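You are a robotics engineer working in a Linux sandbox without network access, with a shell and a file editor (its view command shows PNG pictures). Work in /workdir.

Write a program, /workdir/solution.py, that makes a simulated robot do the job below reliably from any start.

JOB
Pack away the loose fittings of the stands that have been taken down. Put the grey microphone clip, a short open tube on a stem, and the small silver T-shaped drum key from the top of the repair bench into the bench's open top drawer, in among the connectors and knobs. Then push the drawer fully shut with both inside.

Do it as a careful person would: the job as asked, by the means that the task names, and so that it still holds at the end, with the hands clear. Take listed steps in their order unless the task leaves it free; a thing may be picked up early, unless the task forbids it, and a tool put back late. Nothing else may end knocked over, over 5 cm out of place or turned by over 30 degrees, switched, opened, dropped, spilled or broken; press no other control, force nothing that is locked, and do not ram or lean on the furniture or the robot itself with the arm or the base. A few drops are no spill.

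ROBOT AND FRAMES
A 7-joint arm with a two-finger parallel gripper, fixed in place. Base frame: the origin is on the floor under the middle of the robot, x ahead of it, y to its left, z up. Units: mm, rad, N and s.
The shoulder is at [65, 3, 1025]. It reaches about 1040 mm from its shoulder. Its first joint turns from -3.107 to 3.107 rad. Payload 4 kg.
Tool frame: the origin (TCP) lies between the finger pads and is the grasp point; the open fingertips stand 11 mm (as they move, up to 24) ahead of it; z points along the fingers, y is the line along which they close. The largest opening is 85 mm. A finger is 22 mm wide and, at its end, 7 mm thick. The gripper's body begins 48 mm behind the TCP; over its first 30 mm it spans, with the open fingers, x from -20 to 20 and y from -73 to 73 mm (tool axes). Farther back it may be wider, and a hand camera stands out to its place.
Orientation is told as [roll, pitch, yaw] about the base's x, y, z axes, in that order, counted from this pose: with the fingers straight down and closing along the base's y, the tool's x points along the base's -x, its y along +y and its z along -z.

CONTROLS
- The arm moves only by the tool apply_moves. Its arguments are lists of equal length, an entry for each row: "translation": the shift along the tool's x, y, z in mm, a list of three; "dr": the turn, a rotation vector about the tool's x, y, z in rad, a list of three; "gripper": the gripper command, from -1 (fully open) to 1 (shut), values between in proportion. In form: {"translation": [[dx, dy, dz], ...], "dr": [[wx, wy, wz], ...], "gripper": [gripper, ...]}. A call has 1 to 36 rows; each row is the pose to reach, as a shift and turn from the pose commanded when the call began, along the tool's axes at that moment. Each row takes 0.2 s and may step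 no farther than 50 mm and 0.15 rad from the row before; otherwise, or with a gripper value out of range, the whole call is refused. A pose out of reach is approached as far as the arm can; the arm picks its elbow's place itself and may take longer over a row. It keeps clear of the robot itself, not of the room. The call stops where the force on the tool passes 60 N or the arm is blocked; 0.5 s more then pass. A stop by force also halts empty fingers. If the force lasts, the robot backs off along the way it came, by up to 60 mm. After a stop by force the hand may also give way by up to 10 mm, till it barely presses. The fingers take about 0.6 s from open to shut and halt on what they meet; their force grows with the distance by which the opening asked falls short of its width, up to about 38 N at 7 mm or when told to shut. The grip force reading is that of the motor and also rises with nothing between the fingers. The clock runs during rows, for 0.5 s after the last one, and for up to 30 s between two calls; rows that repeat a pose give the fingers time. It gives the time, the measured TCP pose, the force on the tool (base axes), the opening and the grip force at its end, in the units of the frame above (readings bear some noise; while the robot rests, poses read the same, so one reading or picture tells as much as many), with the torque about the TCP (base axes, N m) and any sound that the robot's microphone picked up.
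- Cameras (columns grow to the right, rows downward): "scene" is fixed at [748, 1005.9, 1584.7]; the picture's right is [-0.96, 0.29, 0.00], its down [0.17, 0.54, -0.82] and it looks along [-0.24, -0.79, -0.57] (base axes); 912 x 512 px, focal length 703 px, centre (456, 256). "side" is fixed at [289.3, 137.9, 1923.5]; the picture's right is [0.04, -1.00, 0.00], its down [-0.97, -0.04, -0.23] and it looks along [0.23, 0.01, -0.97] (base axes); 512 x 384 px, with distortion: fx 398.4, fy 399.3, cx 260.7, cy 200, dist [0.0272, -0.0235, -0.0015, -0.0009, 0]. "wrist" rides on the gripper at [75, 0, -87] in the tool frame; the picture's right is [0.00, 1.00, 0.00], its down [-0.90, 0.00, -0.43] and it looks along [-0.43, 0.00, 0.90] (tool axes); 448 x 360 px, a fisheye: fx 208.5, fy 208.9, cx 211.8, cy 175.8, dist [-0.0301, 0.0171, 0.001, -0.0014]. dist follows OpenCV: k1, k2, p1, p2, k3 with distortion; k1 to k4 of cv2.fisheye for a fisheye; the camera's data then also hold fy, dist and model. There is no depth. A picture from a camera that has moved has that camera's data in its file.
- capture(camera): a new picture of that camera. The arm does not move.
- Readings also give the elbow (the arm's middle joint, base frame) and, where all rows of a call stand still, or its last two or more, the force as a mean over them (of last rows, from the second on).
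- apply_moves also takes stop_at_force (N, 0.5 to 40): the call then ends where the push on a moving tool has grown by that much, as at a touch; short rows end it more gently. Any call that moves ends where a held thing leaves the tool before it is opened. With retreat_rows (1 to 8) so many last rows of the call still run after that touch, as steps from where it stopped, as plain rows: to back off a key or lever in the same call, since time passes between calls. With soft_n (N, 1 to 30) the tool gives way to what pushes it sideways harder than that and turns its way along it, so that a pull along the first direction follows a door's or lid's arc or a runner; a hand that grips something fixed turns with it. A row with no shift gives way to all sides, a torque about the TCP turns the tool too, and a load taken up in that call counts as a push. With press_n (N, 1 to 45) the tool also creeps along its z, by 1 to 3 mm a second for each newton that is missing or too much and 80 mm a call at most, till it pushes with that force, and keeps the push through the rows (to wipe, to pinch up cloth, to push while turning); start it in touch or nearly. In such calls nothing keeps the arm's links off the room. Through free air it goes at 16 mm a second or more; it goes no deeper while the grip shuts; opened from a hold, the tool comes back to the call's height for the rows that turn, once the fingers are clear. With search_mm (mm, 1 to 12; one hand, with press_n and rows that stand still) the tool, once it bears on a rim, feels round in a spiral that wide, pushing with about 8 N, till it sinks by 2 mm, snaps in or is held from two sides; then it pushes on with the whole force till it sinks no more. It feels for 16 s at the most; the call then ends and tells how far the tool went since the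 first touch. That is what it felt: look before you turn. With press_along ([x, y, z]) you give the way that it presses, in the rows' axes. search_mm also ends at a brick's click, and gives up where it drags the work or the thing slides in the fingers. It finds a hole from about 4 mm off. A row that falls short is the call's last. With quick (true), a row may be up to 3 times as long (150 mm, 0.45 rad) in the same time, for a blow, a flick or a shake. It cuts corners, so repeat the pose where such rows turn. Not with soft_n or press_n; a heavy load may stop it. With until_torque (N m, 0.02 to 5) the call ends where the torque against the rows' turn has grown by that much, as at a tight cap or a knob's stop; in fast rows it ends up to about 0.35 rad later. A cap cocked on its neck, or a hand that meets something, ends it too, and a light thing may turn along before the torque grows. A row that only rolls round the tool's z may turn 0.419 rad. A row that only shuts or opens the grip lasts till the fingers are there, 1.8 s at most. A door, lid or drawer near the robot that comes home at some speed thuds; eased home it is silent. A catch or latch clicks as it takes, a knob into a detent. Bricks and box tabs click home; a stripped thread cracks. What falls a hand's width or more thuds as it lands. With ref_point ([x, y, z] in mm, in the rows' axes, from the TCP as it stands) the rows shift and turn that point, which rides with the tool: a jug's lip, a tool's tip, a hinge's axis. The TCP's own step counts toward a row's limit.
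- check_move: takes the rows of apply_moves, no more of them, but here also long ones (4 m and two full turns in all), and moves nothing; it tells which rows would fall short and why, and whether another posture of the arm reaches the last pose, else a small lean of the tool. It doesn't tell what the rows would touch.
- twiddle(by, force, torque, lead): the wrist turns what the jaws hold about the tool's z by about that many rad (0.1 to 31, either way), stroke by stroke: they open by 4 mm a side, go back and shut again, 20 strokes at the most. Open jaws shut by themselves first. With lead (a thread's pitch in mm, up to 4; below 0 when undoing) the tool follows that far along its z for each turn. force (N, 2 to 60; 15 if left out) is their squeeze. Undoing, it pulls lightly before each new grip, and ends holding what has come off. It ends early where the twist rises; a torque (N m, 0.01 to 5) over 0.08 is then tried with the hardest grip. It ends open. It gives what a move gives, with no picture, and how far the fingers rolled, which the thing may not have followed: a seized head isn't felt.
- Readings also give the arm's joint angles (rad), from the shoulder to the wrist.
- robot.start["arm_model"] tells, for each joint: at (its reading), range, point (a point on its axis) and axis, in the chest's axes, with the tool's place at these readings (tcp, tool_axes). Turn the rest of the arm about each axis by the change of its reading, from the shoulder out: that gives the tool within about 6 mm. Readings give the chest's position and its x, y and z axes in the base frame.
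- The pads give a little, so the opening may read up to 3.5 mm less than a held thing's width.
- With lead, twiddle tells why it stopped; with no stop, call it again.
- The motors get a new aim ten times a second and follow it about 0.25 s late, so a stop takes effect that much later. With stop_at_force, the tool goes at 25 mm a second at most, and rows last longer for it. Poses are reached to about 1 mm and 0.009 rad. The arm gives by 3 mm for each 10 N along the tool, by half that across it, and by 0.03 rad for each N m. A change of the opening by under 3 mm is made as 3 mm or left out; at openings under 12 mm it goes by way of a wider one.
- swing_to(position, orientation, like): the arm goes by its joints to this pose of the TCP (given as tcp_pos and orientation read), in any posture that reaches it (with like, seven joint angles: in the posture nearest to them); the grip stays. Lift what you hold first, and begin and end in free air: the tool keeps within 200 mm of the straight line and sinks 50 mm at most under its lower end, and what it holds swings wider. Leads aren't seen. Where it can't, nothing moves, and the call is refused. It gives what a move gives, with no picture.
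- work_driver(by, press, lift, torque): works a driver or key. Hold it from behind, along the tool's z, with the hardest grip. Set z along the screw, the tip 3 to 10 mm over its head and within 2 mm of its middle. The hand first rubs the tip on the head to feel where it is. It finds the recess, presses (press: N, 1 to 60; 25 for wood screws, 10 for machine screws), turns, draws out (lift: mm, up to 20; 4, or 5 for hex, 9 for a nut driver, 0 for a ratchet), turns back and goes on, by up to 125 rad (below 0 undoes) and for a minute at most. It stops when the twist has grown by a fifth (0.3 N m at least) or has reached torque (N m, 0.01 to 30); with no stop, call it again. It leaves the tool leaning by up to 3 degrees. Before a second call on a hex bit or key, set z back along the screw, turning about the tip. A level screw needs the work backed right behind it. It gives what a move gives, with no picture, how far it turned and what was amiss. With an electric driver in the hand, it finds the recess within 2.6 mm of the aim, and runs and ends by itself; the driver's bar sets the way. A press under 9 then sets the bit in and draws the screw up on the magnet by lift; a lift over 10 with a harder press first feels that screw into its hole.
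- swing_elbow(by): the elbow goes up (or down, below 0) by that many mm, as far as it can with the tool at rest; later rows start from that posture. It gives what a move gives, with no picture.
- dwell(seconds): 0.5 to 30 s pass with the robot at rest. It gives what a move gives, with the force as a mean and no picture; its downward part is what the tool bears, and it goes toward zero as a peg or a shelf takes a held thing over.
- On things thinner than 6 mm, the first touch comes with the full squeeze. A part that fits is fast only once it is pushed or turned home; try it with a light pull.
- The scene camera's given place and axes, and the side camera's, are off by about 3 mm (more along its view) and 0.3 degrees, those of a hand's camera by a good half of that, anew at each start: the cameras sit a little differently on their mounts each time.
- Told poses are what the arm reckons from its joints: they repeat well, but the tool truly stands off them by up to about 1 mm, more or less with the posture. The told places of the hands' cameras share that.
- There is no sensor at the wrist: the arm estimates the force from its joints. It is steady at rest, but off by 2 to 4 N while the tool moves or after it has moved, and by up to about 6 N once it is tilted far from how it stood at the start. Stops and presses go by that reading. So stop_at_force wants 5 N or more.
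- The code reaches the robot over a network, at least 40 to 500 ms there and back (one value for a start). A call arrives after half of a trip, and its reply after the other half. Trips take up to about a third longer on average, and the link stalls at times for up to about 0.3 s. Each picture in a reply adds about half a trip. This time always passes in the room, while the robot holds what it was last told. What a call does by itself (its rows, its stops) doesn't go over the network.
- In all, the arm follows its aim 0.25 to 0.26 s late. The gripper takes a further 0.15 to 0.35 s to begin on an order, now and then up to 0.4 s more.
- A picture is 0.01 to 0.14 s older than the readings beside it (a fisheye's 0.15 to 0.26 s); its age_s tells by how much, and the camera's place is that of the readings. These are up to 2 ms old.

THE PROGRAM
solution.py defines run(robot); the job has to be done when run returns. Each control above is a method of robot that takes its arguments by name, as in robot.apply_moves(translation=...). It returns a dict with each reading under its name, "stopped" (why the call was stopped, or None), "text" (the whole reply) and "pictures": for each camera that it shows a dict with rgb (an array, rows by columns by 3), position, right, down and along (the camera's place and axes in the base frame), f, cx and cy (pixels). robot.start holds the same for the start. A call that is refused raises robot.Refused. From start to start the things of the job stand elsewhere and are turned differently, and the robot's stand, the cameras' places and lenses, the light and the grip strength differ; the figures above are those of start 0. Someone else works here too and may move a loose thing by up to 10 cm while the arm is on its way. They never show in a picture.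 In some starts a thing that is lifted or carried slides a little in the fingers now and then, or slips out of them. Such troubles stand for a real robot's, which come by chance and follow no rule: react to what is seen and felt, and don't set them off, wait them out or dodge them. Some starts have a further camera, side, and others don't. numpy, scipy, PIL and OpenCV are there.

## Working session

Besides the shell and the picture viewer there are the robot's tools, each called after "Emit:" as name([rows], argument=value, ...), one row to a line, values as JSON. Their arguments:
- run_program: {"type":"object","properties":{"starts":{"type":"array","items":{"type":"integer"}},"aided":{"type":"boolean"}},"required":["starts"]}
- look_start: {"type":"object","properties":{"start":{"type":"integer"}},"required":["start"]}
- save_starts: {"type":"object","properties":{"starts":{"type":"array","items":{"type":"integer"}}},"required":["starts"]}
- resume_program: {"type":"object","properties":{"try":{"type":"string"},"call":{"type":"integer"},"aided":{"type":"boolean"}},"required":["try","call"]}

Start 0 reads:
t: 0.0
tcp_pos: [372.6, 55.9, 1191.8]
orientation: [0.002, 0.0, -0.002]
contact_force: [0.0, 0.0, 0.0]
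wrist_torque: [0.0, 0.0, 0.0]
width: 85.1
grasp_force: 0.0
joint angles: [2.058, -0.429, 1.253, 1.401, 0.422, 1.855, 2.431]
elbow: [147.9, -145.1, 1410.0]
chest position: [0.0, -0.1, 1024.7]
chest axes: [[1.0, 0.0, 0.0], [0.0, 1.0, 0.0], [0.0, 0.0, 1.0]]
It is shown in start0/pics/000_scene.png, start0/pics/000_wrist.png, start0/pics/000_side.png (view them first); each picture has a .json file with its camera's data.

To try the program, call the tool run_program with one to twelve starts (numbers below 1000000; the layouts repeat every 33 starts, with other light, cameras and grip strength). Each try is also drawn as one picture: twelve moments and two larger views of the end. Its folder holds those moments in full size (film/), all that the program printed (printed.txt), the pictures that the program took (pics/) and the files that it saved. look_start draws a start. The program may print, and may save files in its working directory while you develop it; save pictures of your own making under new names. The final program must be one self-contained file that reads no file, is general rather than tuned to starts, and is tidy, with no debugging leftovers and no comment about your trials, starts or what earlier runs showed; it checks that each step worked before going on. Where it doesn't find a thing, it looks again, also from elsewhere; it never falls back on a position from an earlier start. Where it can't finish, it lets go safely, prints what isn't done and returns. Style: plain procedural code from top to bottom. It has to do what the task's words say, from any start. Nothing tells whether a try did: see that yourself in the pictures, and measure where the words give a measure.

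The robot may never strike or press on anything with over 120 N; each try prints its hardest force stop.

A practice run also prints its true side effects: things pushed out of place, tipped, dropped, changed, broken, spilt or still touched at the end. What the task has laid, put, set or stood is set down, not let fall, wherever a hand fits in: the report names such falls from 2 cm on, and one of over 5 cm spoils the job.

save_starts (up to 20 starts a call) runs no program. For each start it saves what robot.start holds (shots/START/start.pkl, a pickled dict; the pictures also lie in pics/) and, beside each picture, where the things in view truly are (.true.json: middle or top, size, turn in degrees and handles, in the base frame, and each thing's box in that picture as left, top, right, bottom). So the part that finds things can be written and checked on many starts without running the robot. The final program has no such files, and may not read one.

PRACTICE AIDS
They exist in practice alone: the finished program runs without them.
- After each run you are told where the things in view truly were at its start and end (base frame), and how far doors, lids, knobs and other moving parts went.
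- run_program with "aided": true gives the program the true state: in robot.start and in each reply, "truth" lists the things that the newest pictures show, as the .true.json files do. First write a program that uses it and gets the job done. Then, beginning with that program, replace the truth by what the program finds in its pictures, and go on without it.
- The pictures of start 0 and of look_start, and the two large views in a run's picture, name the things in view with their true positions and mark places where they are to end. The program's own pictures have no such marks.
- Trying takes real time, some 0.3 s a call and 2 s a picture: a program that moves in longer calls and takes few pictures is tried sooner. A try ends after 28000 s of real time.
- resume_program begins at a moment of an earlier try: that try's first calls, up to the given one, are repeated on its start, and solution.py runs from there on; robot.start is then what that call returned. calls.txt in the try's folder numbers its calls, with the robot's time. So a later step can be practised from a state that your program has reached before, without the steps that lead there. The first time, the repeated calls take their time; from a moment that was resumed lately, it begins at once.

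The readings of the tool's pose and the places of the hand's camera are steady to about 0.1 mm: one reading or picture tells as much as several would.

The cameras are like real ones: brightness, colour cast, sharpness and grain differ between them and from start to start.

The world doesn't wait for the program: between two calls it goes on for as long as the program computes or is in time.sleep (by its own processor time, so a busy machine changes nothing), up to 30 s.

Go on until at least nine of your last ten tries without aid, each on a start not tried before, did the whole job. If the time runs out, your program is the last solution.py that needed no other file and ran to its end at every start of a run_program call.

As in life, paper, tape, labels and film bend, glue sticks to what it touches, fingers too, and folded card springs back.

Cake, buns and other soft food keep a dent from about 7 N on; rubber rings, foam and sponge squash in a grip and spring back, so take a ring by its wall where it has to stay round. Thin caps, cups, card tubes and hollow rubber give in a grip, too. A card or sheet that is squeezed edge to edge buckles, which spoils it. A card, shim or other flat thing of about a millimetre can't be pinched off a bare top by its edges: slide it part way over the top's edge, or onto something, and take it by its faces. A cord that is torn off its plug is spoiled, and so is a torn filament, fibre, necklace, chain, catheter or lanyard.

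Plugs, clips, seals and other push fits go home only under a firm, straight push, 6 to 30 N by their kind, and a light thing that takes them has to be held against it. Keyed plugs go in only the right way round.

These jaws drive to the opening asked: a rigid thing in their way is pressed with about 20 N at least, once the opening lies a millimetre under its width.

```bash
cd /workdir; ls -laR . | head -50; cat start0/pics/*.json; nproc; free -g; python3 -c "import numpy, scipy, cv2, PIL; print(numpy.__version__, scipy.__version__, cv2.__version__, PIL.__version__)"; python3 --version; pip list 2>/dev/null
```

```text
.:
total 16
drwxr-xr-x  4 agent agent 4096 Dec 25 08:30 .
drwxr-xr-x 22 root  root  4096 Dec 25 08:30 ..
drwxr-xr-x  2 agent agent 4096 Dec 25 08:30 pics
drwxr-xr-x  3 agent agent 4096 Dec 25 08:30 start0

./pics:
total 8
drwxr-xr-x 2 agent agent 4096 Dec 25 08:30 .
drwxr-xr-x 4 agent agent 4096 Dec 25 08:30 ..

./start0:
total 12
drwxr-xr-x 3 agent agent 4096 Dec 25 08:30 .
drwxr-xr-x 4 agent agent 4096 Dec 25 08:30 ..
drwxr-xr-x 2 agent agent 4096 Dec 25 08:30 pics

./start0/pics:
total 1044
drwxr-xr-x 2 agent agent   4096 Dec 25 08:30 .
drwxr-xr-x 3 agent agent   4096 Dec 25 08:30 ..
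-rw-r--r-- 1 agent agent    197 Jan  1  1970 000_scene.json
-rw-r--r-- 1 agent agent 586049 Jan  1  1970 000_scene.png
-rw-r--r-- 1 agent agent    275 Jan  1  1970 000_side.json
-rw-r--r-- 1 agent agent 236902 Jan  1  1970 000_side.png
-rw-r--r-- 1 agent agent    266 Jan  1  1970 000_wrist.json
-rw-r--r-- 1 agent agent 218450 Jan  1  1970 000_wrist.png
{"position": [748.0, 1005.9, 1584.7], "right": [-0.9559, 0.2938, 0.0], "down": [0.1666, 0.5422, -0.8236], "along": [-0.2419, -0.7872, -0.5672], "f": 703.4, "cx": 456.0, "cy": 256.0, "age_s": 0.098}{"position": [289.3, 137.9, 1923.5], "right": [0.0388, -0.9992, 0.0], "down": [-0.9727, -0.0378, -0.229], "along": [0.2289, 0.0089, -0.9734], "f": 398.4, "cx": 260.7, "cy": 200.0, "fy": 399.3, "dist": [0.0272, -0.0235, -0.0015, -0.0009, 0], "model": "radial", "age_s": 0.049}{"position": [297.8, 55.1, 1279.4], "right": [0.0039, 1.0, 0.0003], "down": [0.9019, -0.0037, 0.432], "along": [0.432, -0.0014, -0.9019], "f": 208.5, "cx": 211.8, "cy": 175.8, "fy": 208.9, "dist": [-0.0301, 0.0171, 0.001, -0.0014], "model": "fisheye", "age_s": 0.18}2
               total        used        free      shared  buff/cache   available
Mem:               3           0           3           0           0           3
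Swap:              0           0           0
2.3.5 1.16.1 4.12.0 12.3.0
Python 3.13.15
```

View /workdir/start0/pics/000_scene.png

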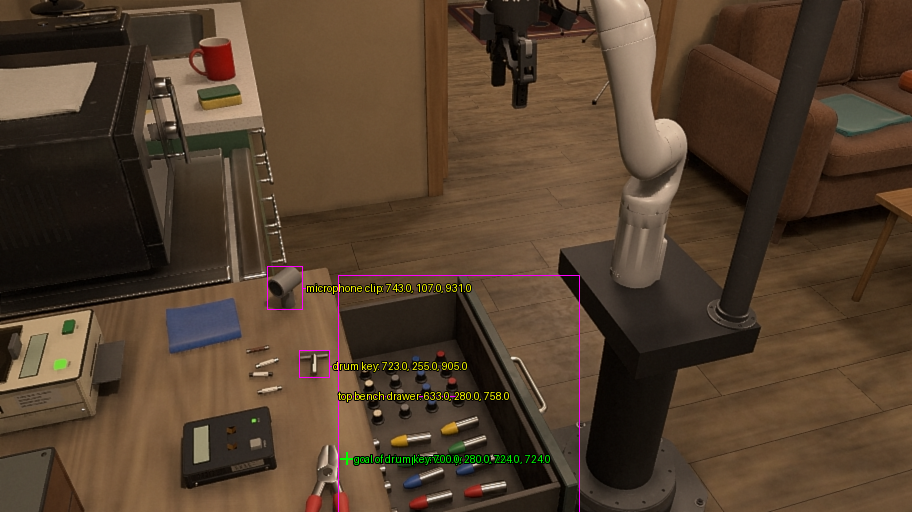

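View /workdir/start0/pics/000_wrist.png

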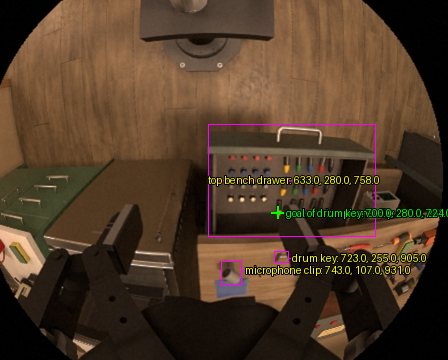

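View /workdir/start0/pics/000_side.png

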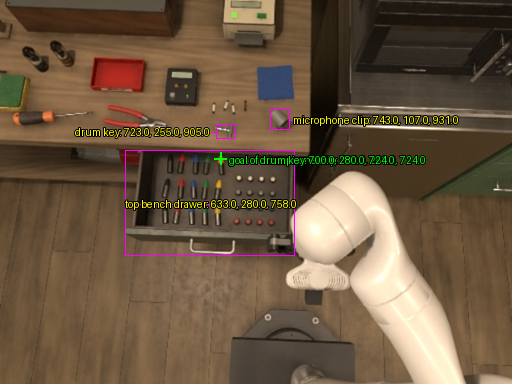

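Emit:
save_starts(starts=[0,1,2,3,4,5,6,7,8,9,10,11,12,13,14,15,16,17,18,19])

```text
shots/0: start.pkl, pics/000_scene.true.json, pics/000_wrist.true.json, pics/000_side.true.json
shots/1: start.pkl, pics/000_scene.true.json, pics/000_wrist.true.json, pics/000_side.true.json
shots/2: start.pkl, pics/000_scene.true.json, pics/000_wrist.true.json, pics/000_side.true.json
shots/3: start.pkl, pics/000_scene.true.json, pics/000_wrist.true.json, pics/000_side.true.json
shots/4: start.pkl, pics/000_scene.true.json, pics/000_wrist.true.json, pics/000_side.true.json
shots/5: start.pkl, pics/000_scene.true.json, pics/000_wrist.true.json, pics/000_side.true.json
shots/6: start.pkl, pics/000_scene.true.json, pics/000_wrist.true.json, pics/000_side.true.json
shots/7: start.pkl, pics/000_scene.true.json, pics/000_wrist.true.json, pics/000_side.true.json
shots/8: start.pkl, pics/000_scene.true.json, pics/000_wrist.true.json, pics/000_side.true.json
shots/9: start.pkl, pics/000_scene.true.json, pics/000_wrist.true.json, pics/000_side.true.json
shots/10: start.pkl, pics/000_scene.true.json, pics/000_wrist.true.json, pics/000_side.true.json
shots/11: start.pkl, pics/000_scene.true.json, pics/000_wrist.true.json, pics/000_side.true.json
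shots/12: start.pkl, pics/000_scene.true.json, pics/000_wrist.true.json, pics/000_side.true.json
shots/13: start.pkl, pics/000_scene.true.json, pics/000_wrist.true.json, pics/000_side.true.json
shots/14: start.pkl, pics/000_scene.true.json, pics/000_wrist.true.json, pics/000_side.true.json
shots/15: start.pkl, pics/000_scene.true.json, pics/000_wrist.true.json, pics/000_side.true.json
shots/16: start.pkl, pics/000_scene.true.json, pics/000_wrist.true.json, pics/000_side.true.json
shots/17: start.pkl, pics/000_scene.true.json, pics/000_wrist.true.json, pics/000_side.true.json
shots/18: start.pkl, pics/000_scene.true.json, pics/000_wrist.true.json, pics/000_side.true.json
shots/19: start.pkl, pics/000_scene.true.json, pics/000_wrist.true.json, pics/000_side.true.json
```

```bash
cd /workdir; ls shots/0 shots/0/pics; cat shots/0/pics/000_scene.true.json; echo; cat shots/0/pics/000_wrist.true.json; echo; python3 -c "
import pickle
s=pickle.load(open('shots/0/start.pkl','rb'))
for k,v in s.items():
    if k=='pictures':
        for c,p in v.items(): print(c,{a:(b if a!='rgb' else b.shape) for a,b in p.items()})
    else: print(k,v)
"
```

```text
shots/0:
pics
start.pkl

shots/0/pics:
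000_scene.json
000_scene.png
000_scene.true.json
000_side.json
000_side.png
000_side.true.json
000_wrist.json
000_wrist.png
000_wrist.true.json
{"time_s": 0.0, "things": [{"name": "microphone clip", "centre": [743.0, 107.0, 931.0], "size": [32.0, 40.0, 62.0], "yaw": -47.0, "tilt": 0, "foot_top_z": [900.0, 961.0], "box": [267, 266, 302, 309]}, {"name": "top bench drawer", "top": [700.0, 280.0, 724.0], "size": [420.0, 480.0], "yaw": -90.0}, {"name": "drum key", "centre": [723.0, 255.0, 905.0], "size": [46.0, 42.0, 10.0], "yaw": -98.0, "tilt": 0, "foot_top_z": [900.0, 910.0], "box": [299, 350, 329, 377]}, {"name": "top bench drawer", "centre": [633.0, 280.0, 758.0], "handles": [[398.0, 280.0, 797.0]], "moves": "slides", "axis": [-1.0, 0.0, 0.0], "now": 250.0, "shut_open": [0.0, 400.0], "box": [338, 275, 579, 512]}]}
{"time_s": 0.0, "things": [{"name": "microphone clip", "centre": [743.0, 107.0, 931.0], "size": [32.0, 40.0, 62.0], "yaw": -47.0, "tilt": 0, "foot_top_z": [900.0, 961.0], "box": [221, 261, 241, 285]}, {"name": "top bench drawer", "top": [700.0, 280.0, 724.0], "size": [420.0, 480.0], "yaw": -90.0}, {"name": "drum key", "centre": [723.0, 255.0, 905.0], "size": [46.0, 42.0, 10.0], "yaw": -98.0, "tilt": 0, "foot_top_z": [900.0, 910.0], "box": [274, 251, 288, 262]}, {"name": "top bench drawer", "centre": [633.0, 280.0, 758.0], "handles": [[398.0, 280.0, 797.0]], "moves": "slides", "axis": [-1.0, 0.0, 0.0], "now": 250.0, "shut_open": [0.0, 400.0], "box": [208, 124, 375, 236]}]}
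stopped None
text t: 0.0
tcp_pos: [372.6, 55.9, 1191.8]
orientation: [0.002, 0.0, -0.002]
contact_force: [0.0, 0.0, 0.0]
wrist_torque: [0.0, 0.0, 0.0]
width: 85.1
grasp_force: 0.0
joint angles: [2.058, -0.429, 1.253, 1.401, 0.422, 1.855, 2.431]
elbow: [147.9, -145.1, 1410.0]
chest position: [0.0, -0.1, 1024.7]
chest axes: [[1.0, 0.0, 0.0], [0.0, 1.0, 0.0], [0.0, 0.0, 1.0]]
t 0.0
tcp_pos [372.6, 55.9, 1191.8]
orientation [0.002, 0.0, -0.002]
contact_force [0.0, 0.0, 0.0]
wrist_torque [0.0, 0.0, 0.0]
width 85.1
grasp_force 0.0
joint angles [2.058, -0.429, 1.253, 1.401, 0.422, 1.855, 2.431]
elbow [147.9, -145.1, 1410.0]
chest position [0.0, -0.1, 1024.7]
chest axes [[1.0, 0.0, 0.0], [0.0, 1.0, 0.0], [0.0, 0.0, 1.0]]
scene {'position': array([ 748. , 1005.9, 1584.7]), 'right': array([-0.9559,  0.2938,  0.    ]), 'down': array([ 0.1666,  0.5422, -0.8236]), 'along': array([-0.2419, -0.7872, -0.5672]), 'f': 703.4, 'cx': 456.0, 'cy': 256.0, 'age_s': 0.098, 'rgb': (512, 912, 3)}
wrist {'position': array([ 297.8,   55.1, 1279.4]), 'right': array([3.9e-03, 1.0e+00, 3.0e-04]), 'down': array([ 0.9019, -0.0037,  0.432 ]), 'along': array([ 0.432 , -0.0014, -0.9019]), 'f': 208.5, 'cx': 211.8, 'cy': 175.8, 'fy': 208.9, 'dist': array([-0.0301,  0.0171,  0.001 , -0.0014]), 'model': 'fisheye', 'age_s': 0.18, 'rgb': (360, 448, 3)}
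side {'position': array([ 289.3,  137.9, 1923.5]), 'right': array([ 0.0388, -0.9992,  0.    ]), 'down': array([-0.9727, -0.0378, -0.229 ]), 'along': array([ 0.2289,  0.0089, -0.9734]), 'f': 398.4, 'cx': 260.7, 'cy': 200.0, 'fy': 399.3, 'dist': array([ 0.0272, -0.0235, -0.0015, -0.0009,  0.    ]), 'model': 'radial', 'age_s': 0.049, 'rgb': (384, 512, 3)}
arm_model {'at': [2.05827, -0.42865, 1.25262, 1.40115, 0.42307, 1.85459, 2.43089], 'range': [[-3.05433, 3.05433], [-2.19911, 2.19911], [-3.05433, 3.05433], [0.03491, 2.53073], [-3.05433, 3.05433], [-2.04204, 2.04204], [-3.05433, 3.05433]], 'point': [[60.0, 0.0, -128.4], [64.7, 2.5, 0.0], [111.3, -71.8, 191.3], [147.9, -145.1, 385.2], [295.5, -11.0, 446.5], [372.5, 55.2, 476.3], [372.6, 55.7, 308.8]], 'axis': [[0.0, 0.0, 1.0], [-0.8835, -0.4684, 0.0], [-0.1947, 0.3672, -0.9095], [-0.681, 0.6167, 0.3948], [-0.7286, -0.6243, -0.2817], [-0.6508, 0.7592, 0.0009], [-0.0009, -0.0019, 1.0]], 'slides': [False, False, False, False, False, False, False], 'tcp': [372.7, 55.9, 166.8], 'tool_axes': [[-1.0, 0.002, -0.0009], [0.002, 1.0, 0.0019], [0.0009, 0.0019, -1.0]]}
```

Emit:
save_starts(starts=[20,21,22,23,24,25,26,27,28,29,30,31,32])

```text
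shots/20: start.pkl, pics/000_scene.true.json, pics/000_wrist.true.json, pics/000_side.true.json
shots/21: start.pkl, pics/000_scene.true.json, pics/000_wrist.true.json, pics/000_side.true.json
shots/22: start.pkl, pics/000_scene.true.json, pics/000_wrist.true.json, pics/000_side.true.json
shots/23: start.pkl, pics/000_scene.true.json, pics/000_wrist.true.json, pics/000_side.true.json
shots/24: start.pkl, pics/000_scene.true.json, pics/000_wrist.true.json, pics/000_side.true.json
shots/25: start.pkl, pics/000_scene.true.json, pics/000_wrist.true.json, pics/000_side.true.json
shots/26: start.pkl, pics/000_scene.true.json, pics/000_wrist.true.json, pics/000_side.true.json
shots/27: start.pkl, pics/000_scene.true.json, pics/000_wrist.true.json, pics/000_side.true.json
shots/28: start.pkl, pics/000_scene.true.json, pics/000_wrist.true.json, pics/000_side.true.json
shots/29: start.pkl, pics/000_scene.true.json, pics/000_wrist.true.json, pics/000_side.true.json
shots/30: start.pkl, pics/000_scene.true.json, pics/000_wrist.true.json, pics/000_side.true.json
shots/31: start.pkl, pics/000_scene.true.json, pics/000_wrist.true.json, pics/000_side.true.json
shots/32: start.pkl, pics/000_scene.true.json, pics/000_wrist.true.json, pics/000_side.true.json
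```

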